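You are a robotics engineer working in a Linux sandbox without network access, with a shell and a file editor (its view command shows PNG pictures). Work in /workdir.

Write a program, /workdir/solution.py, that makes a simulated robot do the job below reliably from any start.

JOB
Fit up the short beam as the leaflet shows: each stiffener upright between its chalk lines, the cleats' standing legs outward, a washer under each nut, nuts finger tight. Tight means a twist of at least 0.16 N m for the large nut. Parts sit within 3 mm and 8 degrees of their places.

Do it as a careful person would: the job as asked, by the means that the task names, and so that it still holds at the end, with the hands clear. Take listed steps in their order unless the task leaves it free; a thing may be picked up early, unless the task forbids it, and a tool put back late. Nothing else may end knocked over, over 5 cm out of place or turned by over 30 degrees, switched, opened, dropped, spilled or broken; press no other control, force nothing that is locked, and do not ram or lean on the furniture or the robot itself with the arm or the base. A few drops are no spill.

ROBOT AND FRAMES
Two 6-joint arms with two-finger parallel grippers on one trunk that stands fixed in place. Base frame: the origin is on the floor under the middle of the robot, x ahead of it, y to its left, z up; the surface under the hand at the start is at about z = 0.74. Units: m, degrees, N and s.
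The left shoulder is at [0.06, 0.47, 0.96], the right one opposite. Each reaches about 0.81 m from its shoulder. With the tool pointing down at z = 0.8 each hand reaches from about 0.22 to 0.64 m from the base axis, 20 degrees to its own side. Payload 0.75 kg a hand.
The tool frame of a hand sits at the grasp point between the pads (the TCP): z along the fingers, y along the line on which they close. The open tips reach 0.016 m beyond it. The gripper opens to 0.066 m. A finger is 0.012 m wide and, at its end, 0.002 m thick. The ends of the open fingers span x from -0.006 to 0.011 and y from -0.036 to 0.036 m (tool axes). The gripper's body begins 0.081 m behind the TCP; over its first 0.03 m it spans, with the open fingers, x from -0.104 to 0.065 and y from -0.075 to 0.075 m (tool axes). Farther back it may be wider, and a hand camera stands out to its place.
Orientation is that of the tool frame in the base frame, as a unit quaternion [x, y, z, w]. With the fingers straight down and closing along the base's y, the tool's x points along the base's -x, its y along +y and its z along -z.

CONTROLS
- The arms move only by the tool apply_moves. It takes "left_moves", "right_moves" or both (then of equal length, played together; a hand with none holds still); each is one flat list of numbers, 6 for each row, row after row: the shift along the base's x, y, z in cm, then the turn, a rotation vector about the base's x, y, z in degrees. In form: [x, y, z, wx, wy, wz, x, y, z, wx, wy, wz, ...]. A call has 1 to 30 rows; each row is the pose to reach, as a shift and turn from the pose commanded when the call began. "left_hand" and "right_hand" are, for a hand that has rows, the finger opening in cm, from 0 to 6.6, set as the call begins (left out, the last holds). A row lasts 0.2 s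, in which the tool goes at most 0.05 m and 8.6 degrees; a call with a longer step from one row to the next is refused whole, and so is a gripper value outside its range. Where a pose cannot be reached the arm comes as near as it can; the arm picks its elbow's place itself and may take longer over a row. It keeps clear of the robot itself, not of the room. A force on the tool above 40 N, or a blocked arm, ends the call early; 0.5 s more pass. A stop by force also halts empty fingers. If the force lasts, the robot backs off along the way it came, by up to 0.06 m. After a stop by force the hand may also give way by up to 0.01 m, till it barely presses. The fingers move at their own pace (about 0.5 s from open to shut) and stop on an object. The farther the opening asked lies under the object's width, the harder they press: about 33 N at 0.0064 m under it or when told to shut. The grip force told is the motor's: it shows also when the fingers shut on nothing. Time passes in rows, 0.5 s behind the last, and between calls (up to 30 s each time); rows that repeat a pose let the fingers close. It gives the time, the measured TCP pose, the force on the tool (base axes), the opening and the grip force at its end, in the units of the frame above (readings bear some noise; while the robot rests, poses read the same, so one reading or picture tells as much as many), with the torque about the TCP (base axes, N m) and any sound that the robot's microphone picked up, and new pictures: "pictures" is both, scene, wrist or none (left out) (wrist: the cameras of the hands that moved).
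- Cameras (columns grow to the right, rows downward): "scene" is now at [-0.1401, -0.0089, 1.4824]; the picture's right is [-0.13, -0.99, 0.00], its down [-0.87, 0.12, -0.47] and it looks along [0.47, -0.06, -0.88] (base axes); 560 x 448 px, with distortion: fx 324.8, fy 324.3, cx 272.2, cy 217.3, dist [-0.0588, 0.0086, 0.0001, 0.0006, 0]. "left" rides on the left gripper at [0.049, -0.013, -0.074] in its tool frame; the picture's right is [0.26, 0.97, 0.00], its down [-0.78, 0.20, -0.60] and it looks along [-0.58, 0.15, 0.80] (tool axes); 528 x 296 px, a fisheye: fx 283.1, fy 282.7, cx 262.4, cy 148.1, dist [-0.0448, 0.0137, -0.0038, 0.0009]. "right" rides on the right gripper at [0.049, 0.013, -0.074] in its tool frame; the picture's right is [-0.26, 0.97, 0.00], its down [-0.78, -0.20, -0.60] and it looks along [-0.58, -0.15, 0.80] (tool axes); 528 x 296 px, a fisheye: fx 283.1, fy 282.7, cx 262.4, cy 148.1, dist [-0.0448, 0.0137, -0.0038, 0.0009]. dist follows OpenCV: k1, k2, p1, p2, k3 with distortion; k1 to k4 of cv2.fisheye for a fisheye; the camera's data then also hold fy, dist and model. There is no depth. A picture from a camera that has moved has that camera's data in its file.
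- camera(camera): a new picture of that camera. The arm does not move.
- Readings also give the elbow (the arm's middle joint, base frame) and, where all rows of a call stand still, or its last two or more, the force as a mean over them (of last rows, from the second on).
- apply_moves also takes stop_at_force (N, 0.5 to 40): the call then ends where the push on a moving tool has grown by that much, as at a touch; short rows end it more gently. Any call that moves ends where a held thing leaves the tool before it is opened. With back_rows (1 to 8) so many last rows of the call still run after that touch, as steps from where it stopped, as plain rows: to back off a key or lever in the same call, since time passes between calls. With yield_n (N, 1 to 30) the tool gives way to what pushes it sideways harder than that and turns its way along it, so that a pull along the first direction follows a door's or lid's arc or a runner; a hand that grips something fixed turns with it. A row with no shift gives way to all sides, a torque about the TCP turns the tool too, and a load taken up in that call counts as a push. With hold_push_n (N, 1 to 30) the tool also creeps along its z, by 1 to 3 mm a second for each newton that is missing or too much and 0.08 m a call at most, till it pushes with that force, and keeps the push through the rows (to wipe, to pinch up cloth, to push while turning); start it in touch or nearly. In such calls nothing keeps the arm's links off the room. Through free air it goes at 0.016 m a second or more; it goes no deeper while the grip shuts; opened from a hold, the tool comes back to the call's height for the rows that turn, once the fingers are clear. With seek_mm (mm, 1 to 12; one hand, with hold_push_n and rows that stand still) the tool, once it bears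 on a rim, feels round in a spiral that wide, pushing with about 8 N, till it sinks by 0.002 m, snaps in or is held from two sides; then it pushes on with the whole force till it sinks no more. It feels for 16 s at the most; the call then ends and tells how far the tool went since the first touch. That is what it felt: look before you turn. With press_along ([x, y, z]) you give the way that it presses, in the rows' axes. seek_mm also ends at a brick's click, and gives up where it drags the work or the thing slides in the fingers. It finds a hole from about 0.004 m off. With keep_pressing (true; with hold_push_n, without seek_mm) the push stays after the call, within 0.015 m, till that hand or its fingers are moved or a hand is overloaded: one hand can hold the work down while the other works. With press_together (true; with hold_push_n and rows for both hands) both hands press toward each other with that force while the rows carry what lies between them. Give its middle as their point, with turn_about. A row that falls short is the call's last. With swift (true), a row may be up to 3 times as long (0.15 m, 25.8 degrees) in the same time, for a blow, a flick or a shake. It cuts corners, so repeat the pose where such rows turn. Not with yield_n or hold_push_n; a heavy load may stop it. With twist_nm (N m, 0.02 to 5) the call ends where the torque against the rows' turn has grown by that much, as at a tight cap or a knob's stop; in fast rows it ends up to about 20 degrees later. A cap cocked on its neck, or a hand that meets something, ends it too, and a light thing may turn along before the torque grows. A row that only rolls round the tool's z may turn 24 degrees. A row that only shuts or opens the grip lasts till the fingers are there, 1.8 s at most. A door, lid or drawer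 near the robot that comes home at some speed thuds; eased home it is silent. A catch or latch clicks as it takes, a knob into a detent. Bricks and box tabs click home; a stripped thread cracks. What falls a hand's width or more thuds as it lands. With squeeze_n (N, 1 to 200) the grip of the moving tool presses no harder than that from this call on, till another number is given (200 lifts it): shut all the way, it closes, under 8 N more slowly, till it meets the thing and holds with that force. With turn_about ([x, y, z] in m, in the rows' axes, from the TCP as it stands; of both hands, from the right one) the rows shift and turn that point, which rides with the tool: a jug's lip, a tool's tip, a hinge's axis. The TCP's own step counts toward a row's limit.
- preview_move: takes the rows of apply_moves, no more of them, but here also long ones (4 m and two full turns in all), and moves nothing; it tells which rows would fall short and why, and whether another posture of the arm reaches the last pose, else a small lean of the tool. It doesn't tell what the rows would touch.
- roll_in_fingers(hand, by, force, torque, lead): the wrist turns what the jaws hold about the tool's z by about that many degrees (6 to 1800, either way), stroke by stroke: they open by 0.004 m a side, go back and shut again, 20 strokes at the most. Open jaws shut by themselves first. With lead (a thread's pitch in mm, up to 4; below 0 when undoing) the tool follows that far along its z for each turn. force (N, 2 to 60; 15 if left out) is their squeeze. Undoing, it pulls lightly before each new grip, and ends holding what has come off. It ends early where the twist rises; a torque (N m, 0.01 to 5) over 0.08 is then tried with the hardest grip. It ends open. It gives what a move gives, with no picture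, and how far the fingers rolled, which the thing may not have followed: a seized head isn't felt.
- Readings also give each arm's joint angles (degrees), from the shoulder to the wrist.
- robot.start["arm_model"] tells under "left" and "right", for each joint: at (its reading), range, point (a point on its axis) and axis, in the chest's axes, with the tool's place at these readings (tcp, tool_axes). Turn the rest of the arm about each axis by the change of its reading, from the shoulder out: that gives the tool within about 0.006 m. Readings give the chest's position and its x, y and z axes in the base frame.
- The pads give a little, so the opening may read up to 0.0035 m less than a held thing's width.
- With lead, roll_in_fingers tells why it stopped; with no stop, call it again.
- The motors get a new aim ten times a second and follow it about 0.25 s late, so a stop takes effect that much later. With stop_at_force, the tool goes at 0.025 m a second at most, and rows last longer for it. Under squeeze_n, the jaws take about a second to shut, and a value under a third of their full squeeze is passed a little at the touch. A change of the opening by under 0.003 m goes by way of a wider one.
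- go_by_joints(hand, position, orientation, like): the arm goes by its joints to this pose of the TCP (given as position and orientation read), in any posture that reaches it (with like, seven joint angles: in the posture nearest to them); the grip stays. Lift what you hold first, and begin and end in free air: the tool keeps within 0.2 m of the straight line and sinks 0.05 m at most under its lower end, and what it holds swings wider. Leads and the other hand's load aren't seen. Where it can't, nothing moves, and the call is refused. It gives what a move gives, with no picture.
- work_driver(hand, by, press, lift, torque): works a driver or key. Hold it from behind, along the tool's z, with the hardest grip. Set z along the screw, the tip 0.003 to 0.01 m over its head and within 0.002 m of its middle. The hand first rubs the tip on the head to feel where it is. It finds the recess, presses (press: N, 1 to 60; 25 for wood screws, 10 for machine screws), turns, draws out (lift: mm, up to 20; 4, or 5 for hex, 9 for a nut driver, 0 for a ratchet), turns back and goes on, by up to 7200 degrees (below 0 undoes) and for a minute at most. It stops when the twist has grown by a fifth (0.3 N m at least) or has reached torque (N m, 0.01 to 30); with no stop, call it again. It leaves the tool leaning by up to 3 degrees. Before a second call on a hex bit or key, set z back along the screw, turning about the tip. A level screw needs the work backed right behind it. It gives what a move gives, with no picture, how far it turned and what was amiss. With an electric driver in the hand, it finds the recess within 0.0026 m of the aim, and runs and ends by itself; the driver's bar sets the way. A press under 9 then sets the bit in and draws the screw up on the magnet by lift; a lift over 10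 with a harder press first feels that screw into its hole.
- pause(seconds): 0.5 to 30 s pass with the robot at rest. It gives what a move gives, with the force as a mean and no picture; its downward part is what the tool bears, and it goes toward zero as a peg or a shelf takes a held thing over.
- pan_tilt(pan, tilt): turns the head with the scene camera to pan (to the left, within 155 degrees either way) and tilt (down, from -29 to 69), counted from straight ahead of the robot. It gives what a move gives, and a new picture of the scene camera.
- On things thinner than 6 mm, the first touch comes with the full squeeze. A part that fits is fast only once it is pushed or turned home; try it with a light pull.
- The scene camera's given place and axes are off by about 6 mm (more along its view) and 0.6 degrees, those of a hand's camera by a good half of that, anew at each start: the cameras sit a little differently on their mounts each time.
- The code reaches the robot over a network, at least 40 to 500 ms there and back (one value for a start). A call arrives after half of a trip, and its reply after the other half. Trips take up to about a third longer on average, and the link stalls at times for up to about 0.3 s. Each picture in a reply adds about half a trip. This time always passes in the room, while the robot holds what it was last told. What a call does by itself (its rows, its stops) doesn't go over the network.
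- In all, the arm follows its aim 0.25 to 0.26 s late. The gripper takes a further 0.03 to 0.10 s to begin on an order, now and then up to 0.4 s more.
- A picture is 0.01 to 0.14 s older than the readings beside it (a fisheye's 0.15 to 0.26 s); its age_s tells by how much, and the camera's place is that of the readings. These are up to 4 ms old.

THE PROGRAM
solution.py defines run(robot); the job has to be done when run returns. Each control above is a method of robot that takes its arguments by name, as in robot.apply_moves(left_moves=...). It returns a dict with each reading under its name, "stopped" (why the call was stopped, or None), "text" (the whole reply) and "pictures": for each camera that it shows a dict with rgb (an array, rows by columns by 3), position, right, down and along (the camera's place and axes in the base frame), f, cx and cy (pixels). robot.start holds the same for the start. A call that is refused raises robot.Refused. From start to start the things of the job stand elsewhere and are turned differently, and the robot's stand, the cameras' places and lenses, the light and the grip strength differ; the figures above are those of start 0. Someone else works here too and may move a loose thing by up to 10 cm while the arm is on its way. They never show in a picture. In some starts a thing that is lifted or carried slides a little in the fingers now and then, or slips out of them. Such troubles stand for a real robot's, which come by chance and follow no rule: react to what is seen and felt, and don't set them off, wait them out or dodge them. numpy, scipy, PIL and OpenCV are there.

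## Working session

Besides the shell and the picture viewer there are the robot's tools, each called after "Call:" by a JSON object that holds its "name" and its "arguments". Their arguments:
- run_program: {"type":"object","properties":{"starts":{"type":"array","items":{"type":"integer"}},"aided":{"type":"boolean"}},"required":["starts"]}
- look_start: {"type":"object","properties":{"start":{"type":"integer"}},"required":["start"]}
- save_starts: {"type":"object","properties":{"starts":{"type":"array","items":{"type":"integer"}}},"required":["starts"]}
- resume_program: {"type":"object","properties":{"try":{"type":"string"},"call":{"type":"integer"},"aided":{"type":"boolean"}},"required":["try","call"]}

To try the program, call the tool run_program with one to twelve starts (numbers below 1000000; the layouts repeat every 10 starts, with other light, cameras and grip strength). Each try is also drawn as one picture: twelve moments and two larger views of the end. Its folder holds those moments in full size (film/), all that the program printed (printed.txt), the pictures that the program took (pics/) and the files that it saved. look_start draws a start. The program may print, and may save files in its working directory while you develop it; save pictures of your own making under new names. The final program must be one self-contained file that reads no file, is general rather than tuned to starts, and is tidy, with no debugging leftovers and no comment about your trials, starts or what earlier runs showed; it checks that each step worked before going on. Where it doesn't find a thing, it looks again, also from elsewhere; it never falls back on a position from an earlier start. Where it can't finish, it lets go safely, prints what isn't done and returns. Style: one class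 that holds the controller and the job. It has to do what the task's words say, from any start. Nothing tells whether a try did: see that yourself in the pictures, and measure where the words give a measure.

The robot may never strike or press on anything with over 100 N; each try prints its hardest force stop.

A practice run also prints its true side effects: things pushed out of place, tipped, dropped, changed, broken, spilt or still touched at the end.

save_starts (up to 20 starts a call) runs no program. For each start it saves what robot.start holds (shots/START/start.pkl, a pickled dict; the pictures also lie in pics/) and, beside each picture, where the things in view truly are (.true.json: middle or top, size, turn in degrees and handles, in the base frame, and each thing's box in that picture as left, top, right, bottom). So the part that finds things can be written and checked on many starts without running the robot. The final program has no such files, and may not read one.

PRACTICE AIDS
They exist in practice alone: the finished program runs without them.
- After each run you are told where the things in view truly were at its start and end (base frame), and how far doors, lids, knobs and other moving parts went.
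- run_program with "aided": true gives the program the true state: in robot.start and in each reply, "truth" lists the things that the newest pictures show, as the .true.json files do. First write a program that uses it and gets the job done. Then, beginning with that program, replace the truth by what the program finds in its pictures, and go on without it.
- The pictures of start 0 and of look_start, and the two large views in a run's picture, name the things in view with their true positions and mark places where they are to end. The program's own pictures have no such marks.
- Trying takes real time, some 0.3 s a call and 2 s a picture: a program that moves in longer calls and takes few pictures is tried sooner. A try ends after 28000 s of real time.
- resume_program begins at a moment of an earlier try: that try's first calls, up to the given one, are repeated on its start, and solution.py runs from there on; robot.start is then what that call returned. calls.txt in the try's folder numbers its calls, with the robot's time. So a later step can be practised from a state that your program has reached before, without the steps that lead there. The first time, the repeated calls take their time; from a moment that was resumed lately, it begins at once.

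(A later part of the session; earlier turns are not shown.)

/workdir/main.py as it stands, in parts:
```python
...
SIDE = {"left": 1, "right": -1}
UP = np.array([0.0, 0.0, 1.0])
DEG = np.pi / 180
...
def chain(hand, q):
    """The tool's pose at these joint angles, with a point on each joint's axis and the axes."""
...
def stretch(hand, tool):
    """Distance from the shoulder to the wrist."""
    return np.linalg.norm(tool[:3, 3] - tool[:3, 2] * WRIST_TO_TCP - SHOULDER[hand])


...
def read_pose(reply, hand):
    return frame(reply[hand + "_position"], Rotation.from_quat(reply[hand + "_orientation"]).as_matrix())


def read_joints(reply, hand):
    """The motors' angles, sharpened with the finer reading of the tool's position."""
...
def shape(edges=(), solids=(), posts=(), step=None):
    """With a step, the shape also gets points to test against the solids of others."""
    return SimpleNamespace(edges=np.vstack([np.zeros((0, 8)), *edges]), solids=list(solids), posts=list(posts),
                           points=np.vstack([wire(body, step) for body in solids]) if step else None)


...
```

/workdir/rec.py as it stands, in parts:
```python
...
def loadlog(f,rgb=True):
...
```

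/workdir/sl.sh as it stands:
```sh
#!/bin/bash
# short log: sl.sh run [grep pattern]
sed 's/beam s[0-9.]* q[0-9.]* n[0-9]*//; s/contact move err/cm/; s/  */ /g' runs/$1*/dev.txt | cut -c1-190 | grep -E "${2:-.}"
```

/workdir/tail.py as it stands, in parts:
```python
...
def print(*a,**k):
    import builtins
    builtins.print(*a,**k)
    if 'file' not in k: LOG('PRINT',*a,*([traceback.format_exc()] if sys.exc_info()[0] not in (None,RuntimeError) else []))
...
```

View /workdir/runs/013_start36/film.png

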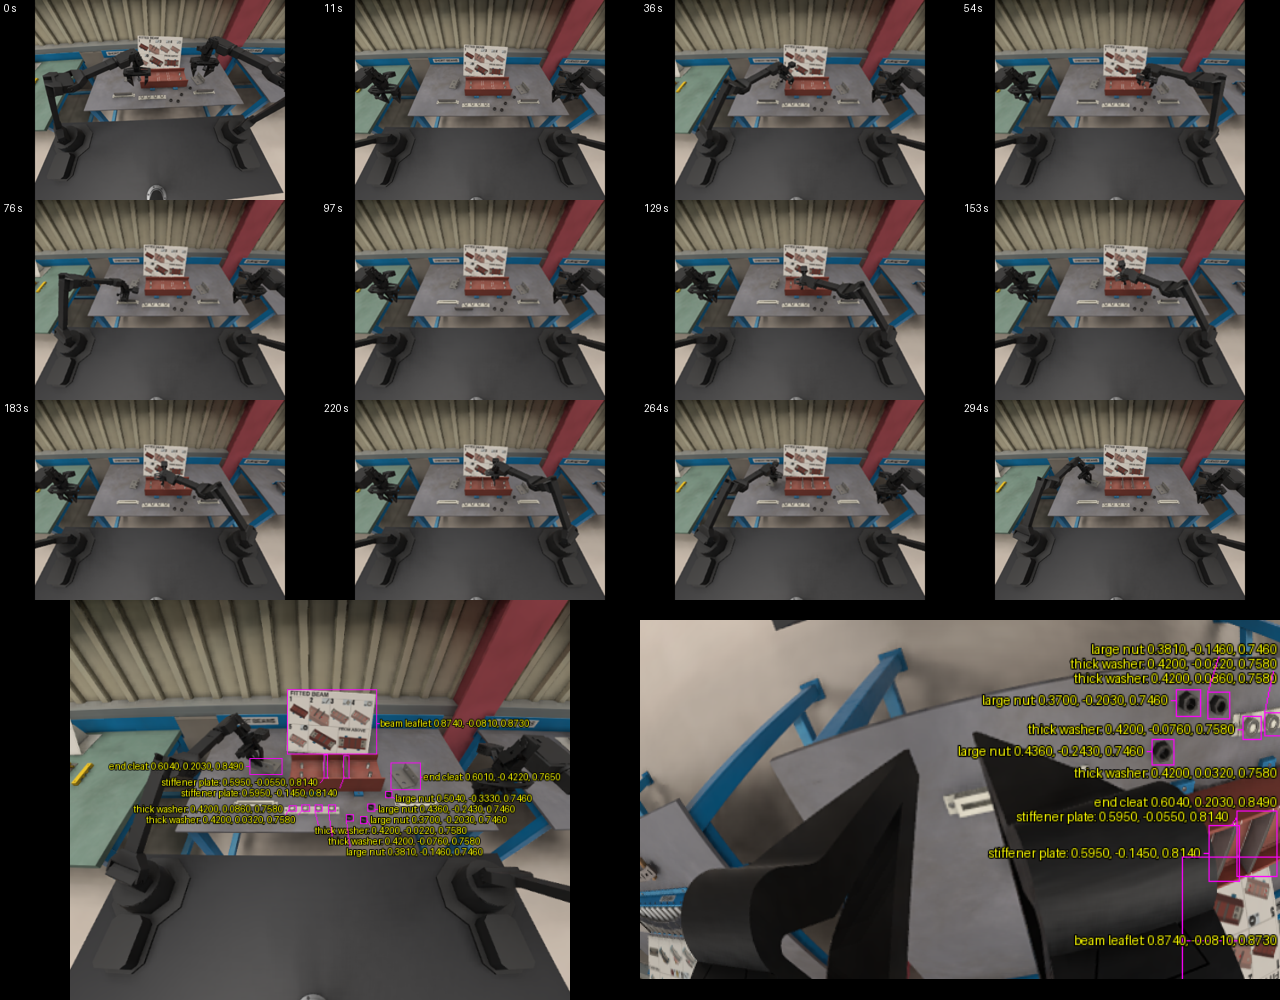

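```bash
cd /workdir; cat t9.py | head -30; cat > t14.py <<'E'
import sys,pickle,numpy as np
from main import *
np.set_printoptions(precision=1,suppress=True,linewidth=220)
def load(run):
    f=open(f'runs/{run}/log.pkl','rb'); L=[]
    while 1:
        try: L.append(pickle.load(f))
        except EOFError: return L
if __name__=='__main__':
    L=load(sys.argv[1]); h=sys.argv[2]
    for n in range(int(sys.argv[3]),int(sys.argv[4])+1):
        name,kw,r=L[n]
        if h+'_position' not in r: print(n,name); continue
        rows=np.array(kw.get(h+'_moves',[])).reshape(-1,6)
        print(n,name,len(rows),{k:v for k,v in kw.items() if 'moves' not in k and k not in('position','orientation','like')},f"t{r['time_s']}",np.array(r[h+'_position'])*1000,'q',read_joints(r,h)/DEG,'F',r[h+'_force'],r[h+'_moment'],'w',r[h+'_grip_width'],r[h+'_finger_force'],f"str{stretch(h,read_pose(r,h)):.3f}",(r['stopped'] or '')[:60])
        if len(sys.argv)>5 and r['stopped']: print(rows[:10])
E
python3 t14.py 013_start36 right 51 60 x;  python3 t14.py 013_start36 left 108 116 x
```

```text
import sys
from main import *
from rec import loadlog
np.set_printoptions(precision=1,suppress=True,linewidth=220)
L=loadlog(sys.argv[1]+'/log.pkl',False); off=int(sys.argv[2])
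for a,b in zip(sys.argv[3::2],sys.argv[4::2]):
  for n in range(int(a),int(b)+1):
    name,kw,r=L[n-off]; h='left' if 'left_moves' in kw or kw.get('hand')=='left' else 'right'; p=read_pose(r,h)
    t=[(t['centre'],t['yaw']) for t in r.get('truth',[]) if 'nut' in t['name'] and np.linalg.norm(np.array(t['centre'])-p[:3,3])<0.04]
    print(n,name[:5],len(kw.get(h+'_moves',[]))//6,{k:v for k,v in kw.items() if 'moves' not in k and k!='pictures'},f"t{r['time_s']:.0f}",p[:3,3]*1000,f"h{heading_of(p)/DEG:.0f}",'w',r[h+'_grip_width'],r[h+'_finger_force'],'Mz',r[h+'_moment'][2],t,(r['stopped'] or '')[20:60])
51 apply_moves 1 {'right_hand': 0.0} t139.0 [586.9 -45.5 838. ] q [ 48.3  57.9 -39.1 -49.1  47.2  72.5] F [2.2, 1.9, 0.3] [0.02, -0.22, -0.01] w 0.0076 33.3 str0.570 
52 apply_moves 12 {'pictures': 'wrist'} t141.0 [587.4 -51.2 858.6] q [ 48.   57.3 -43.1 -44.3  52.9  65. ] F [-1.6, -1.2, -2.6] [0.0, 0.07, -0.01] w 0.0076 32.7 str0.577 stopped in row 7 (right hand): the arm was blocked; the comm
[[ 0.4  0.4  1.8  1.3 -1.2 -0. ]
 [ 0.3  0.2  4.   1.3 -1.2 -0.1]
 [ 0.2  0.1  6.2  1.3 -1.2 -0.2]
 [ 0.1 -0.1  8.4  1.3 -1.2 -0.3]
 [ 0.1 -0.1  8.4  1.3 -1.2 -0.3]
 [ 0.1 -0.5  7.5  0.5 -0.5 -0.4]
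 [ 0.2 -0.7  7.5  0.5 -0.5 -0.3]
 [ 0.3 -0.8  7.5  0.4 -0.5 -0.3]
 [ 0.2 -1.   4.1 -1.7  1.2 -0.6]
 [ 0.2 -1.   3.2 -1.7  1.2 -0.5]]
53 apply_moves 3 {} t143.0 [583.5 -56.6 867.4] q [ 47.9  56.9 -45.1 -41.5  57.1  60.6] F [5.5, 4.6, -6.9] [0.03, 0.01, 0.07] w 0.0076 32.3 str0.580 
54 go_by_joints 0 {'hand': 'right'} t143.9 [585.  -54.7 874.2] q [ 47.9  56.9 -46.3 -41.   57.8  60. ] F [2.1, 3.0, -7.0] [0.03, -0.05, 0.07] w 0.0076 33.6 str0.582 
55 apply_moves 23 {'pictures': 'wrist'} t145.6 [583.4 -53.4 855.8] q [ 47.   54.9 -39.1 -40.4  49.5  55.4] F [-4.8, -6.1, -1.9] [0.07, 0.03, 0.03] w 0.0076 32.8 str0.570 stopped in row 5 (right hand): the arm was blocked; the comm
[[  0.    0.2   2.1   1.2  -1.4   0.1]
 [  0.   -0.2   1.1   0.6  -0.4   0.1]
 [ -0.6   0.8   1.    0.3  -0.7   7.2]
 [ -1.4   1.7   0.9   0.   -0.8  14.2]
 [ -2.4   2.7   0.8  -0.2  -1.   21.2]
 [ -3.7   3.5   0.6  -0.4  -1.1  28.2]
 [ -5.1   4.3   0.5  -0.7  -1.2  35.2]
 [ -6.8   4.9   0.3  -0.9  -1.3  42.1]
 [ -8.6   5.4   0.1  -1.   -1.3  49.1]
 [-10.6   5.7  -0.2  -1.2  -1.2  56. ]]
56 apply_moves 3 {} t147.4 [579.6 -57.  868. ] q [ 47.   54.7 -42.2 -37.   54.8  50.3] F [4.0, 4.0, -7.8] [0.04, -0.04, 0.05] w 0.0076 33.4 str0.575 
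57 go_by_joints 0 {'hand': 'right'} t148.3 [579.5 -57.1 868.8] q [ 47.   54.6 -42.3 -37.   55.   50.3] F [4.8, 6.1, -7.8] [-0.04, 0.02, 0.0] w 0.0076 33.2 str0.575 
58 apply_moves 22 {'pictures': 'wrist'} t150.0 [573.7 -51.8 857.3] q [ 46.6  52.6 -36.4 -35.3  48.   44.8] F [-5.7, -4.9, -2.6] [0.09, -0.06, 0.06] w 0.0076 33.2 str0.565 stopped in row 5 (right hand): the arm was blocked; the comm
[[  0.2   0.    2.1   1.   -1.4   0. ]
 [  0.   -0.2   1.1   0.6  -0.5   0.1]
 [ -0.7   0.8   1.    0.6  -0.8   7.1]
 [ -1.7   1.8   0.8   0.7  -1.1  14.2]
 [ -2.9   2.7   0.7   0.8  -1.3  21.2]
 [ -4.4   3.6   0.5   0.9  -1.5  28.2]
 [ -6.    4.3   0.3   1.   -1.6  35.1]
 [ -7.8   5.    0.    1.2  -1.6  42.1]
 [ -9.8   5.4  -0.2   1.4  -1.5  49. ]
 [-12.1   5.7  -0.6   1.6  -0.9  56.1]]
59 apply_moves 3 {} t152.4 [572.9 -51.7 897.2] q [ 46.7  50.5 -40.5 -32.1  54.2  39.8] F [-0.6, -0.7, -3.4] [0.05, -0.05, 0.09] w 0.0076 33.1 str0.573 
60 go_by_joints 0 {'hand': 'right'} t153.4 [572.3 -51.6 897.9] q [ 46.7  50.4 -40.6 -31.8  54.3  39.8] F [1.3, 1.9, -5.3] [0.04, 0.01, 0.05] w 0.0076 32.5 str0.572 
108 apply_moves 1 {'left_hand': 0.0} t258.1 [655.7 180.3 780.9] q [-28.6  58.4 -36.   14.   38.8 -25.8] F [1.1, -0.7, 0.4] [-0.16, -0.13, -0.06] w 0.0058 33.4 str0.564 
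109 apply_moves 30 {} t259.9 [648.7 183.5 791.1] q [-28.5  58.3 -39.4  11.7  46.7 -23.5] F [1.2, -0.5, -3.9] [-0.04, 0.13, 0.0] w 0.0058 32.9 str0.570 stopped in row 6 (left hand): the arm was blocked; the comma
[[  0.7  -0.5   2.5  -1.1  -1.7  -0.3]
 [  0.5  -0.4   5.   -1.1  -1.7  -0.2]
 [  0.3  -0.3   7.4  -1.1  -1.8  -0.2]
 [  0.2  -0.1   9.9  -1.   -1.8  -0.1]
 [ -0.   -0.   12.3  -1.   -1.8  -0.1]
 [ -0.2   0.1  14.8  -1.   -1.8  -0.1]
 [ -0.2   0.1  14.8  -1.   -1.8  -0.1]
 [ -0.4   0.2  14.   -0.7  -1.2  -0.1]
 [ -0.5  -0.3  14.1  -0.   -1.6  -6.8]
 [ -0.8  -0.7  14.1   0.6  -1.9 -13.5]]
110 apply_moves 5 {} t262.3 [633.2 191.9 789.7] q [-28.5  58.2 -40.6  10.5  53.9 -21.7] F [1.8, -0.5, -4.2] [-0.1, 0.16, -0.03] w 0.0058 33.1 str0.572 stopped in row 5 (left hand): the arm was blocked; the comma
[[ 0.4 -0.3  2.2 -1.  -1.6 -0.1]
 [ 0.2 -0.1  5.1 -1.  -1.7 -0.1]
 [-0.  -0.   8.  -0.9 -1.7 -0. ]
 [-0.3  0.1 10.9 -0.9 -1.7  0. ]
 [-0.5  0.3 13.8 -0.9 -1.7  0.1]]
111 go_by_joints 0 {'hand': 'left'} t263.7 [639.2 187.9 826.9] q [-28.6  58.  -47.6   9.5  61.5 -20.2] F [-1.7, 1.9, -5.1] [-0.19, -0.12, -0.03] w 0.0058 32.9 str0.584 stopped (left hand): the arm was blocked; the commanded pose
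[]
112 apply_moves 23 {'pictures': 'wrist'} t265.3 [634.5 192.1 818.3] q [-28.5  58.  -46.2   9.9  61.6 -20.3] F [-4.4, 1.7, -5.2] [-0.13, -0.08, -0.01] w 0.0058 32.6 str0.582 stopped in row 5 (left hand): the arm was blocked; the comma
[[  0.3  -0.1   2.2  -0.6  -1.8  -0.2]
 [  0.5  -0.1   6.3  -2.1  -4.8  -0.2]
 [  0.7  -0.2  10.3  -3.5  -7.8  -0.1]
 [  0.6  -0.    9.6  -3.6  -7.1  -0. ]
 [  0.9  -0.2   9.6  -3.4  -7.6  -6.6]
 [  1.   -0.4   9.6  -3.2  -8.  -13.1]
 [  1.   -0.6   9.6  -3.1  -8.4 -19.7]
 [  0.8  -0.7   9.5  -3.   -8.7 -26.2]
 [  0.4  -0.7   9.4  -2.9  -8.5 -32.8]
 [ -0.   -0.7   9.3  -2.9  -8.6 -39.4]]
113 apply_moves 6 {} t268.2 [627.8 195.2 869.7] q [-28.6  57.5 -55.8   9.1  75.2 -18.1] F [-1.1, 1.1, -7.3] [-0.16, -0.03, 0.01] w 0.0058 33.5 str0.594 
114 go_by_joints 0 {'hand': 'left'} t269.1 [632.1 192.3 888.1] q [-28.6  57.3 -58.6   8.9  76.6 -17.9] F [0.9, -0.7, -7.8] [-0.13, -0.11, 0.04] w 0.0058 32.7 str0.596 
115 apply_moves 21 {'pictures': 'wrist'} t271.0 [638.1 193.4 868.3] q [-26.7  57.6 -55.5   3.8  71.7  -2.6] F [-8.0, 3.9, -5.8] [-0.17, -0.01, -0.02] w 0.0058 32.7 str0.593 stopped in row 6 (left hand): the arm was blocked; the comma
[[  0.2   0.2   2.1  -0.7  -1.8   0. ]
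 [  0.    0.1   1.5  -0.7  -1.1  -0.1]
 [  0.5   0.1   1.5  -0.5  -2.3  -6.7]
 [  0.9   0.    1.4  -0.5  -3.4 -13.3]
 [  1.2  -0.1   1.4  -0.5  -4.5 -19.9]
 [  1.3  -0.3   1.3  -0.7  -5.4 -26.5]
 [  1.2  -0.4   1.2  -0.9  -6.3 -33.1]
 [  1.   -0.5   1.1  -1.2  -7.  -39.7]
 [  0.6  -0.5   0.9  -1.6  -7.6 -46.3]
 [ -0.1  -0.5   0.6  -2.1  -7.7 -53. ]]
116 apply_moves 3 {} t273.1 [628.3 198.  874.9] q [-26.9  57.7 -57.6   4.3  77.   -2.5] F [6.4, -3.2, -8.9] [-0.18, -0.08, 0.01] w 0.0058 32.9 str0.595 
```

```bash
cd /workdir; ./sl.sh 013_start30 | grep -vE "see True|^[0-9/s]+ held|cm \[" | cut -c1-200 | head -120
```

```text
5/5s survey le[686 13] ra[281 57] wa[281 138] wa[281 84] wa[281 30] wa[281 -24] ho[313 301] st[313 301] ho[ 311 -390] st[ 311 -390] nu[ 270 -118] nu[ 248 -252] nu[363 -36] nu[ 386 -255] cl[4
10/36s arm left True [448.1 -49.1 751. ] [ 1.3 -0.2 -0.1 -2.9 0.4 -0. ] [-0.5 0.9 1.4]
16/58s arm right True [445.6 -51.5 751. ] [ 1.1 0.4 -0.5 -3.1 -0.1 -1.1] [ 2.1 2.1 -6. ]
17/62s PLAN stiffener [-144.4 346. -9. ] y-90 -> 0 seat left c1.6 t25 h-89>0 0s
22/73s grasp w 0.0077 29.7 off [ 0.1 -0.7 -0.2]
33/94s seated True [ 0. 45.1 44.1] y0 lean0.5 true [0.445, -0.005] z0.795 y0 t0
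33/94s PLAN stiffener [-145.1 -344.8 -9. ] y-90 -> 1 seat right c0.9 t0 h90>0 0s
39/111s grasp w 0.0075 29.9 off [-0.4 -0.4 -0.1]
49/130s seated True [ 0.1 -46.3 44.5] y0 lean0.6 true [0.445, -0.096] z0.795 y-180 t0
49/130s PLAN cleat [-26.4 270.5 -12. ] y-129 -> 0 seat left c0.3 t-0 h-38>-180 0s
55/147s grasp w 0.0055 30.2 off [-0.2 0.1 0.1]
65/166s seated True [ -0.9 161.5 43.8] y90 lean0.5 true [0.444, 0.111] z0.795 y90 t0
65/166s PLAN cleat [ 48.3 -248.4 -12. ] y22 -> 1 drag right c1.8 t0 h113>113 0s
72/186s grasp w 0.0055 29.8 off [ 0.1 -0.8 -0. ]
76/191s PLAN cleat [ 48.8 -277.2 -12.4] y25 -> 1 seat right c0.1 t-0 h115>0 0s
83/203s grasp w 0.0052 30.5 off [ 0.2 1.7 -0.2]
93/222s seated True [ 1. -161.5 42.6] y-90 lean0.6 true [0.446, -0.212] z0.795 y-90 t0
93/222s PLAN washer [-176.1 129.4 4. ] y-90 -> 0 seat left c0.4 t-10 h-70>-8 1s
99/239s grasp w 0.0271 30.3 off [-0.4 -0.3 -0.1]
110/258s seated True [ 27.5 149.7 53. ] y-10 lean0.5 true [0.473, 0.1] z0.801 y-30 t0
110/258s PLAN washer [-176.3 183.4 4. ] y-90 -> 1 seat left c0.4 t-0 h-70>7 0s
115/268s grasp w 0.0267 29.8 off [0. 0.6 0.1]
123/283s seated True [-27.1 149.8 46. ] y10 lean0.4 true [0.417, 0.099] z0.801 y-14 t0
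123/283s PLAN washer [-175.6 21.4 4. ] y-90 -> 2 seat right c0.5 t0 h70>-0 1s
129/301s grasp w 0.0266 30.2 off [0.6 0.6 0.1]
138/318s seated True [ 27.5 -150.5 52.3] y0 lean0.2 true [0.473, -0.201] z0.801 y-160 t0
138/318s PLAN washer [-175.9 75.4 4. ] y-90 -> 3 seat right c0.3 t0 h70>-0 1s
143/329s grasp w 0.0267 30.3 off [1.2 0.3 0.1]
154/347s seated True [ -28.1 -149.8 48.9] y-0 lean0.0 true [0.418, -0.2] z0.801 y-159 t0
154/347s PLAN nut [-93.9 9.6 -12. ] y0 -> 0 drag right c3.1 t15 h0>0 1s
161/361s grasp w 0.0266 30.0 off [-1.3 -1.2 -0.2]
165/368s PLAN nut [-122.6 60.5 -11.8] y-120 -> 0 seat left c0.1 t10 h-30>109 0s
171/387s grasp w 0.0231 30.1 off [1. 0.8 0.1]
181/413s strokes left t-10 [-206.9 -206.9 123.1 123.1] op0.036 0s
185/428s nut True z10.2 d[-0. -0.2 0. ] -0 z0.816 y66 t0 | 313>313:4
193/448s nut True z8.6 d[ 0.2 -0. 0. ] -0 z0.814 y123 t0 | 303>303:-1
198/461s nut True z7.0 d[-0. 0.1 0.1] -0 z0.812 y-177 t0 | 300>300:-7
205/474s nut True z5.6 d[ 0.1 -0.1 0.2] -0 z0.811 y-117 t0 | 300>298:-7
211/487s nut True z3.7 d[ 0. 0. -0.2] 0 z0.809 y-57 t0 | 300>300:-8
217/500s nut True z2.3 d[-0.1 0.1 0.2] -1 z0.807 y3 t0 | 300>298:-1
223/513s nut True z0.6 d[ 0.1 -0.1 -0. ] 0 z0.806 y63 t0 | 300>300:-6
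235/527s nut True z0.4 d[ 0.1 -0.1 0.1] -0 z0.805 y10 t0 | T 8>7:-3 8>9:-5 8>8:-1 8>7:3 8>9:3 8>7:18 3>3:17 3>3:29
240/534s nut True z0.3 d[ 0.1 -0. -0.2] 3 z0.805 y7 t0 | T 8>3:40
241/536s PLAN nut [-186.5 -72.7 -12. ] y-20 -> 1 seat left c0.6 t20 h-110>104 0s
247/551s grasp w 0.0234 30.0 off [ 0.7 -1. 0.1]
260/583s strokes left t-10 [-212.1 -212.1 118.9 118.9] op0.036 0s
264/598s nut True z10.6 d[0.2 0.1 0.4] 0 z0.816 y-117 t0 | 311>311:-5
273/620s nut True z9.1 d[-0.3 -0. 0.2] 1 z0.814 y-62 t0 | 305>305:-2
278/632s nut True z7.1 d[-0.1 0.1 -0.3] -1 z0.812 y-2 t0 | 301>301:-3
284/645s nut True z5.5 d[ 0.2 -0.1 0. ] 0 z0.811 y58 t0 | 301>300:-4
290/659s nut True z3.9 d[ 0.1 -0. -0. ] 0 z0.809 y118 t0 | 300>300:-9
297/672s nut True z2.2 d[-0.2 -0. -0. ] 0 z0.807 y178 t0 | 300>300:-1
303/686s nut True z0.6 d[-0. -0. 0.1] 0 z0.806 y-122 t0 | 300>300:-4
315/700s nut True z0.5 d[ 0.1 -0.1 0.2] 1 z0.805 y-175 t0 | T 8>8:-10 8>7:4 8>8:5 7>7:-2 8>8:5 7>8:10 6>5:17 4>2:30
321/708s nut True z0.5 d[-0. -0. 0.1] 4 z0.805 y-178 t0 | T 8>3:37
322/710s PLAN nut [ -70.3 -209.6 -12. ] y0 -> 2 drag right c2.3 t25 h90>90 1s
328/727s grasp w 0.0229 30.5 off [-0.8 -1.2 -0.3]
332/733s PLAN nut [ -70.5 -209.1 -12.6] y4 -> 2 drag right c2.2 t25 h94>94 1s
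339/745s grasp w 0.0231 30.3 off [ 0.1 -0.1 -0.1]
 !340 stopped in row 5 (right hand): the held thing left the tool; the commanded pose is now the measured one
343/751s PLAN nut [ -93.1 -224.7 -9.8] y5 -> 2 seat right c0.1 t-0 h35>-174 0s
346/758s PLAN nut [ -71.1 -210.3 -9.8] y4 -> 2 drag right c2.2 t25 h94>94 1s
352/771s grasp w 0.0232 29.8 off [-0.8 0.2 -0.4]
 !353 stopped in row 5 (right hand): the held thing left the tool; the commanded pose is now the measured one
356/776s PLAN nut [ -92.9 -224.7 -8.8] y3 -> 2 seat right c0.1 t-0 h33>-174 0s
359/784s PLAN nut [ -71.9 -210.5 -9.2] y3 -> 2 seat right c0.6 t25 h93>-176 0s
363/794s grasp w 0.023 29.8 off [ 0.8 0.9 -0.1]
 !364 stopped in row 5 (right hand): the held thing left the tool; the commanded pose is now the measured one
PRINT Trouble: the right arm's move ended early: stopped in row 5 (right hand): the held thing left the tool; the commanded pose is now the measured one
370/804s survey le[675 8] ra[270 50] ho[301 291] ho[ 302 -396] nu[ 238 -259] nu[ 378 -262]
370/804s PLAN nut [ -68.9 -210.3 -11.8] y0 -> 2 drag right c2.0 t15 h90>90 1s
375/817s grasp w 0.0231 30.5 off [ 0.6 -0.5 -0. ]
379/823s PLAN nut [ -69.9 -209.8 -12.3] y6 -> 2 drag right c2.2 t25 h96>96 1s
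384/834s grasp w 0.0233 29.6 off [ 0.3 -0.4 0. ]
 !385 stopped in row 5 (right hand): the held thing left the tool; the commanded pose is now the measured one
388/839s PLAN nut [ -92.3 -225.1 -9.8] y6 -> 2 seat right c0.1 t-0 h36>-174 0s
391/846s PLAN nut [ -70.4 -210.1 -9.9] y5 -> 2 drag right c2.2 t25 h95>95 1s
395/857s grasp w 0.0231 29.5 off [ 0.1 0. -0.1]
 !396 stopped in row 5 (right hand): the held thing left the tool; the commanded pose is now the measured one
399/863s PLAN nut [ -90.3 -223.8 -7.6] y5 -> 2 seat right c0.2 t10 h95>-176 0s
402/868s PLAN nut [ -70.8 -211.7 -7.9] y4 -> 2 seat right c0.6 t25 h94>-176 0s
406/877s grasp w 0.0229 30.1 off [ 0.2 -0.2 -0. ]
 !407 stopped in row 5 (right hand): the held thing left the tool; the commanded pose is now the measured one
PRINT Trouble: the right arm's move ended early: stopped in row 5 (right hand): the held thing left the tool; the commanded pose is now the measured one
413/887s survey le[675 8] ra[270 50] ho[301 291] ho[ 302 -396] nu[ 238 -259] nu[ 378 -262]
413/887s PLAN nut [ -68.8 -210.6 -11.7] y0 -> 2 drag right c1.9 t15 h90>90 1s
420/904s grasp w 0.0232 30.3 off [ 0.6 -0.2 0.1]
424/909s PLAN nut [ -69.5 -209.9 -12.6] y6 -> 2 drag right c2.3 t25 h96>96 1s
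429/920s grasp w 0.0229 30.0 off [-0.1 0.5 -0.1]
 !430 stopped in row 5 (right hand): the held thing left the tool; the commanded pose is now the measured one
433/926s PLAN nut [ -91. -224.3 -9.7] y7 -> 2 seat right c0.1 t0 h37>-174 0s
436/933s PLAN nut [ -69.8 -210.2 -9.7] y7 -> 2 seat right c0.8 t30 h97>-175 0s
440/943s grasp w 0.0228 29.9 off [-0. -0. -0.1]
 !441 stopped in row 5 (right hand): the held thing left the tool; the commanded pose is now the measured one
PRINT Trouble: the right arm's move ended early: stopped in row 5 (right hand): the held thing left the tool; the commanded pose is now the measured one
PRINT Not done: 2 x nut
446/954s END {'stiffener': 0, 'cleat': 0, 'washer': 0, 'nut': 2}
```

```bash
cd /workdir; cat lk.py; ls runs/013_start30/ov | sed -n '95,125p' | tr '\n' ' '; python3 t14.py 013_start30 right 325 332; python3 t14.py 013_start30 right 339 340 x;  python3 t14.py 013_start30 right 363 364 x
```

```text
import pickle
from main import *
from rec import loadlog
from dev import show,mont
np.set_printoptions(precision=1,suppress=True,linewidth=220)
def looks(run,off=0,what=None):
    L=loadlog(run+'/log.pkl'); f=open(run+'/looks.pkl','rb'); out=[]
    while True:
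        try: d=SimpleNamespace(**pickle.load(f))
        except EOFError: return out
        if what and d.what not in what: continue
        r=L[d.n-off][2]
        if not r['pictures']: continue
        d.cam,raw=list(r['pictures'].items())[0]; d.pic=picture(raw); d.pic.pose=d.pose; d.reply=r
        d.pic.free=np.unpackbits(d.free)[:d.pic.free.size].reshape(d.pic.free.shape); out.append(d)
0436_see.jpg 0437_see.jpg 325 apply_moves 5 {'right_hand': 3.6, 'pictures': 'wrist'} t723.0 [ 377.1 -281.9  796. ] q [  17.2   20.3   34.9   47.4   35.7 -108.8] F [-3.8, -1.0, 1.8] [0.03, 0.09, 0.06] w 0.0357 0.1 str0.331 
326 apply_moves 3 {} t724.8 [ 377.7 -271.   775.1] q [  19.    24.3   34.1   51.4   32.8 -112.1] F [-2.6, -2.0, 1.6] [-0.01, 0.08, 0.06] w 0.0357 0.0 str0.335 
327 apply_moves 4 {} t726.3 [ 379.  -266.6  763.8] q [  19.7   26.5   33.4   53.5   31.6 -113.9] F [-3.1, -1.0, 2.5] [0.03, 0.07, 0.0] w 0.0357 0.2 str0.338 
328 apply_moves 1 {'right_hand': 0.0} t727.3 [ 379.5 -266.5  763.6] q [  19.8   26.5   33.3   52.9   31.4 -113.3] F [-5.7, -3.8, 6.8] [0.0, 0.12, 0.03] w 0.0229 30.5 str0.339 
329 apply_moves 4 {} t728.7 [ 381.7 -265.4  763. ] q [  18.8   28.4   29.7   48.6   36.9 -111.1] F [-30.4, 5.1, 16.0] [0.14, 0.07, -0.12] w 0.0233 30.4 str0.354 
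330 apply_moves 1 {} t729.5 [ 381.5 -265.5  763.3] q [  18.8   28.4   29.7   48.4   37.  -111.2] F [-0.2, -1.6, 5.0] [-0.1, -0.07, 0.12] w 0.0231 30.0 str0.354 
331 apply_moves 1 {'right_hand': 4.2} t730.5 [ 381.8 -265.   763.3] q [  18.9   28.4   29.8   48.6   36.7 -111. ] F [2.3, -0.3, -0.6] [-0.01, 0.07, 0.09] w 0.0422 0.0 str0.354 
332 apply_moves 7 {'pictures': 'wrist'} t732.6 [ 385.3 -281.7  801.6] q [  16.1   21.9   30.4   42.9   41.8 -106.7] F [4.7, 1.1, -2.7] [0.02, -0.09, -0.04] w 0.0422 0.0 str0.351 
339 apply_moves 1 {'right_hand': 0.0} t745.1 [ 380.9 -268.3  764.9] q [  19.1   26.9   32.1   50.9   33.6 -114.8] F [-3.0, -2.7, 3.6] [-0.06, 0.03, -0.03] w 0.0231 30.3 str0.344 
340 apply_moves 5 {} t747.1 [ 358.1 -283.8  766.7] q [  17.9   23.7   38.6   55.1   31.5 -121.1] F [-2.2, -0.2, -0.3] [0.04, 0.03, 0.0] w 0.0 21.8 str0.315 stopped in row 5 (right hand): the held thing left the tool;
[[ 0.1 -0.1  0.9  0.2 -1.2 -0. ]
 [-0.6 -0.5  0.8  0.2 -1.2 -0.1]
 [-1.2 -0.9  0.7  0.1 -1.2 -0.1]
 [-1.9 -1.3  0.7  0.  -1.2 -0.1]
 [-2.5 -1.7  0.6 -0.  -1.2 -0.2]]
363 apply_moves 1 {'right_hand': 0.0} t793.5 [ 380.1 -266.6  767.6] q [  19.5   26.2   32.7   51.3   32.9 -113.6] F [-6.9, -4.4, 5.4] [-0.09, 0.01, 0.02] w 0.023 29.8 str0.341 
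364 apply_moves 27 {'pictures': 'wrist'} t795.1 [ 381.6 -265.2  798.5] q [  19.6   21.2   32.5   46.3   36.2 -108. ] F [1.8, -0.8, 0.2] [0.01, 0.09, 0.08] w 0.0 23.3 str0.342 stopped in row 5 (right hand): the held thing left the tool;
[[-0.1 -0.   1.2  0.3 -0.9  0.4]
 [-0.3 -0.   3.6  0.4 -0.8  0.6]
 [ 0.4  0.2  3.9  0.7 -1.7  0.6]
 [ 0.2  0.2  6.4  0.8 -1.6  0.7]
 [ 0.1  0.2  8.8  0.9 -1.5  0.9]
 [-0.   0.2 11.2  1.  -1.5  1. ]
 [-0.2  0.2 13.7  1.1 -1.5  1.2]
 [-0.2  0.2 13.7  1.1 -1.5  1.2]
 [-0.4  0.2 12.3  0.4  0.3  1.7]
 [ 0.   1.  12.4  0.5  0.   8.3]]
```

```bash
cd /workdir; cat > pv.py <<'E'
import sys,cv2,numpy as np
from rec import loadlog
# pv.py run calls... -> v/a.png
L=loadlog('runs/'+sys.argv[1]+'/log.pkl'); ims=[]
for n in map(int,sys.argv[2:]):
    for k,p in L[n][2]['pictures'].items():
        im=p['rgb'][:,:,::-1].copy(); im=cv2.resize(im,None,fx=1.2,fy=1.2,interpolation=cv2.INTER_CUBIC); cv2.putText(im,f"{n} {k}",(5,20),0,0.6,(0,255,255),2); ims.append(im)
h=max(i.shape[0] for i in ims); w=max(i.shape[1] for i in ims)
ims=[cv2.copyMakeBorder(i,0,h-i.shape[0],0,w-i.shape[1],0) for i in ims]; ims+=[ims[0]*0]*(len(ims)%2)
cv2.imwrite('v/a.png',np.vstack([np.hstack(ims[i:i+2]) for i in range(0,len(ims),2)]))
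E
python3 pv.py 013_start30 324 325 332 343; ls runs/013_start30/ov | head -3;  ls runs/013_start30/ov | wc -l
```

```text
0005_notice_cleat.jpg
0005_notice_nut.jpg
0018_see.jpg
96
```

View /workdir/v/a.png

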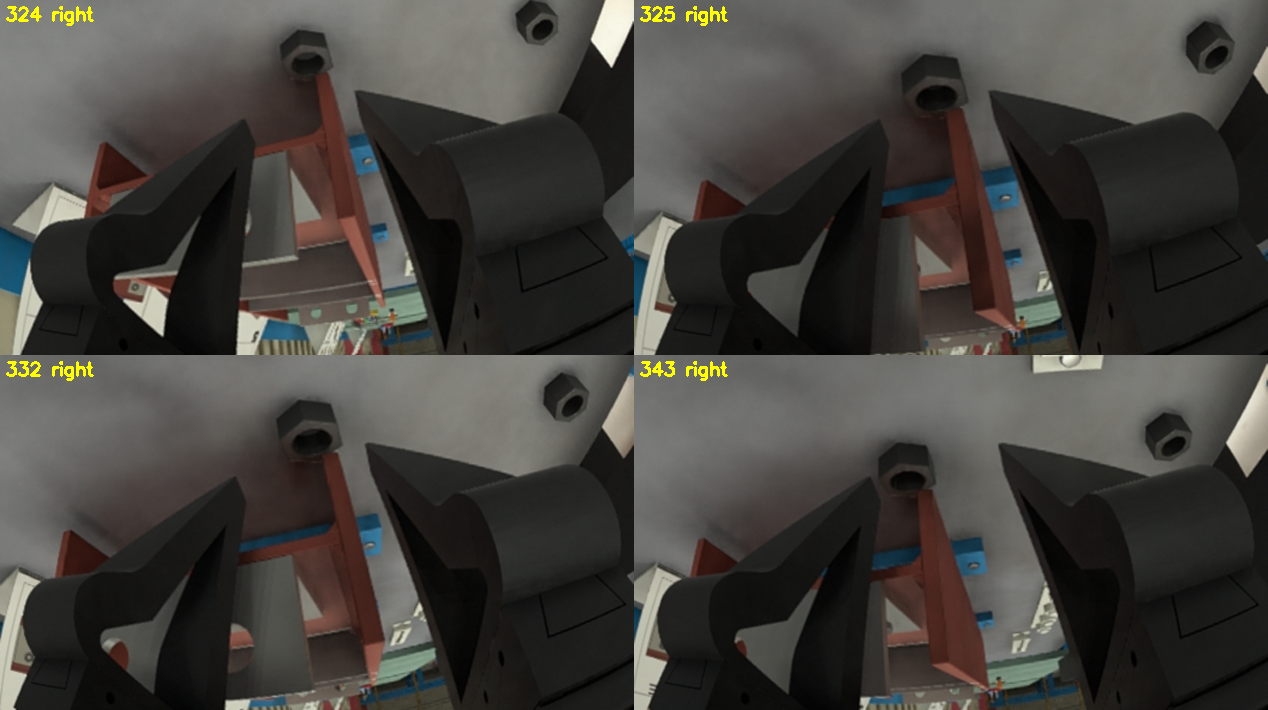

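```bash
cd /workdir; cat > t15.py <<'E'
import sys,glob,os
from t14 import *
def torque(hand,q,load):
    tool, points, axes = chain(hand, q)
    shoulder, elbow, wrist = points[1:4]
    masses = [(1, (shoulder + elbow) / 2, 0.8), (2, 0.55 * elbow + 0.45 * wrist, 0.35),(3, 0.1 * elbow + 0.9 * wrist, 0.4), (5, tool[:3, 3] - 0.125 * tool[:3, 2], 0.6)]
    own = sum(np.where(np.arange(6) <= last, (axes * np.cross(at - points, -9.81 * mass * UP)).sum(1), 0) for last, at, mass in masses)
    held = (axes * np.cross(tool[:3, 3] - points, -9.81 * load * UP)).sum(1)
    return own,held
if __name__=='__main__':
  out=[]
  for run in ['013_start36','013_start30','009_start33','008_start8']:
    L=load(run); prev={}
    for n,(name,kw,r) in enumerate(L):
        for h in SIDE:
            if h+'_position' not in r: continue
            q=read_joints(r,h)
            if h in prev and (h+'_moves' in kw or kw.get('hand')==h):
                w=r[h+'_grip_width']; m=0 if r[h+'_finger_force']<10 or w>0.012 or w<0.003 else 0.6 if w<0.0066 else 0.34
                o,hd=torque(h,prev[h],m); o2,hd2=torque(h,q,m)
                if (q[1]<prev[h][1]-0.3*DEG or r['stopped']) : out.append((o[1]+hd[1],run,n,h,m,f"own{o[1]:.2f} held{hd[1]:.2f} -> {o2[1]+hd2[1]:.2f} q1 {prev[h][1]/DEG:.1f}>{q[1]/DEG:.1f}",(r['stopped'] or '')[20:60]))
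            prev[h]=q
  for o in sorted(out,reverse=True)[:42]: print(f"{o[0]:.2f}",*o[1:])
E
python3 t15.py; ./sl.sh 013_start30 | sed -n '/^322/,/^346/p'
```

```text
322/710s PLAN nut [ -70.3 -209.6 -12. ] y0 -> 2 drag right c2.3 t25 h90>90 1s
324/721s see True s0.91 q0.74 n54 [ -71.3 -209.9 -12. ] y1 moved [-0.9 -0.3 0. ] true [0.374, -0.26] z0.739 y1 t2
325/723s see True s0.86 q0.67 n68 [ -71.2 -209.5 -11.7] y1 moved [0.1 0.4 0.3] true [0.374, -0.26] z0.739 y1 t2
328/727s grasp w 0.0229 30.5 off [-0.8 -1.2 -0.3]
329/729s cm [-24.7 15.1 -1. ] F [-30.4, 5.1, 16.0] [ -70.5 -209.1 -12.6] y4
332/733s PLAN nut [ -70.5 -209.1 -12.6] y4 -> 2 drag right c2.2 t25 h94>94 1s
333/737s see True s0.94 q0.74 n53 [ -70.3 -209.3 -12.3] y4 moved [ 0.2 -0.2 0.3] true [0.375, -0.26] z0.739 y3 t2
334/739s see True s0.87 q0.70 n67 [ -70.2 -209.2 -11.9] y4 moved [0.1 0.1 0.4] true [0.375, -0.26] z0.739 y3 t2
339/745s grasp w 0.0231 30.3 off [ 0.1 -0.1 -0.1]
 !340 stopped in row 5 (right hand): the held thing left the tool; the commanded pose is now the measured one
340/747s cm [ 3.2 -0.5 2.1] F [-2.2, -0.2, -0.3] [ -93.1 -224.7 -9.8] y5
343/751s PLAN nut [ -93.1 -224.7 -9.8] y5 -> 2 seat right c0.1 t-0 h35>-174 0s
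346/758s see True s0.88 q0.69 n48 [ -71.1 -210.3 -9.8] y4 moved [22. 14.4 -0. ] true [0.375, -0.259] z0.739 y3 t3Traceback (most recent call last):
  File "/workdir/t15.py", line 16, in <module>
    if h+'_position' not in r: continue
       ^^^^^^^^^^^^^^^^^^^^^^
TypeError: argument of type 'NoneType' is not iterable
```

```bash
cd /workdir; sed -i "s/if h+'_position' not in r: continue/if not r or h+'_position' not in r: continue/" t15.py; python3 t15.py
```

```text
12.07 013_start36 109 left 0.6 own8.18 held3.89 -> 12.06 q1 58.4>58.3 ft hand): the arm was blocked; the comma
12.07 013_start36 112 left 0.6 own8.28 held3.79 -> 12.01 q1 58.0>58.0 ft hand): the arm was blocked; the comma
12.06 013_start36 110 left 0.6 own8.21 held3.85 -> 11.94 q1 58.3>58.2 ft hand): the arm was blocked; the comma
12.02 013_start36 115 left 0.6 own8.29 held3.74 -> 12.08 q1 57.3>57.6 ft hand): the arm was blocked; the comma
12.02 013_start36 118 left 0.6 own8.29 held3.73 -> 12.07 q1 57.5>57.6 ft hand): the arm was blocked; the comma
12.01 013_start36 121 left 0.6 own8.28 held3.73 -> 11.95 q1 57.3>57.8 ft hand): the arm was blocked; the comma
12.01 013_start36 113 left 0.6 own8.26 held3.75 -> 11.99 q1 58.0>57.5 
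11.95 013_start36 122 left 0.6 own8.27 held3.68 -> 11.91 q1 57.8>57.2 
11.94 013_start36 111 left 0.6 own8.19 held3.75 -> 12.07 q1 58.2>58.0  the arm was blocked; the commanded pose
11.91 013_start36 124 left 0.6 own8.24 held3.66 -> 11.81 q1 57.2>57.8 ft hand): the arm was blocked; the comma
11.81 013_start36 125 left 0.6 own8.23 held3.58 -> 11.77 q1 57.8>57.1 
11.77 013_start36 127 left 0.6 own8.21 held3.56 -> 11.46 q1 57.1>57.5 eft hand): the arm was blocked; the comm
10.56 013_start36 77 right 0.34 own8.33 held2.23 -> 10.54 q1 57.2>56.7 
10.49 013_start36 55 right 0.34 own8.29 held2.20 -> 10.38 q1 56.9>54.9 ght hand): the arm was blocked; the comm
10.48 013_start36 53 right 0.34 own8.27 held2.22 -> 10.46 q1 57.3>56.9 
10.46 013_start36 52 right 0.34 own8.23 held2.23 -> 10.48 q1 57.9>57.3 ght hand): the arm was blocked; the comm
10.38 013_start36 58 right 0.34 own8.19 held2.19 -> 10.27 q1 54.6>52.6 ght hand): the arm was blocked; the comm
10.27 013_start36 59 right 0.34 own8.08 held2.19 -> 10.25 q1 52.6>50.5 
10.25 013_start36 61 right 0.34 own8.06 held2.19 -> 8.41 q1 50.4>39.3 
9.94 013_start30 73 right 0.6 own7.01 held2.93 -> 9.78 q1 42.9>41.6 
9.79 009_start33 37 right 0.34 own7.78 held2.00 -> 9.72 q1 49.3>45.1 
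9.78 013_start30 84 right 0.6 own6.89 held2.89 -> 8.56 q1 41.4>23.1 
9.77 009_start33 78 left 0.6 own6.81 held2.96 -> 9.75 q1 35.0>34.4 
9.76 009_start33 80 left 0.6 own6.82 held2.95 -> 9.71 q1 34.5>34.0 
9.07 009_start33 71 left 0.6 own6.39 held2.68 -> 9.77 q1 36.2>33.2 
8.36 013_start36 84 right 0 own8.36 held0.00 -> 8.07 q1 60.2>52.5 
8.35 013_start36 45 right 0 own8.35 held0.00 -> 8.05 q1 60.2>52.5 
8.26 013_start30 111 left 0 own8.26 held0.00 -> 5.37 q1 62.3>20.3 
8.24 013_start30 193 left 0 own8.24 held0.00 -> 7.42 q1 61.9>43.7 
8.23 013_start30 214 left 0 own8.23 held0.00 -> 7.39 q1 62.2>43.4 
8.23 013_start30 202 left 0 own8.23 held0.00 -> 7.38 q1 62.1>43.1 
8.23 013_start30 208 left 0 own8.23 held0.00 -> 7.32 q1 62.0>42.2 
8.22 013_start30 205 left 0 own8.22 held0.00 -> 7.42 q1 61.5>43.8 
8.22 013_start30 220 left 0 own8.22 held0.00 -> 7.31 q1 61.9>42.3 
8.22 013_start30 198 left 0 own8.22 held0.00 -> 7.42 q1 61.4>43.8 
8.22 013_start30 217 left 0 own8.22 held0.00 -> 7.43 q1 61.5>44.2 
8.22 013_start30 196 left 0 own8.22 held0.00 -> 7.30 q1 61.5>41.9 
8.21 013_start30 188 left 0 own8.21 held0.00 -> 7.32 q1 61.1>42.0 
8.21 013_start30 177 left 0 own8.21 held0.00 -> 7.26 q1 60.9>40.8 
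8.20 013_start30 182 left 0 own8.20 held0.00 -> 7.76 q1 60.8>47.6 
8.20 013_start30 248 left 0 own8.20 held0.00 -> 8.03 q1 61.2>54.0 
8.19 013_start30 210 left 0 own8.19 held0.00 -> 7.58 q1 60.5>46.6 
```

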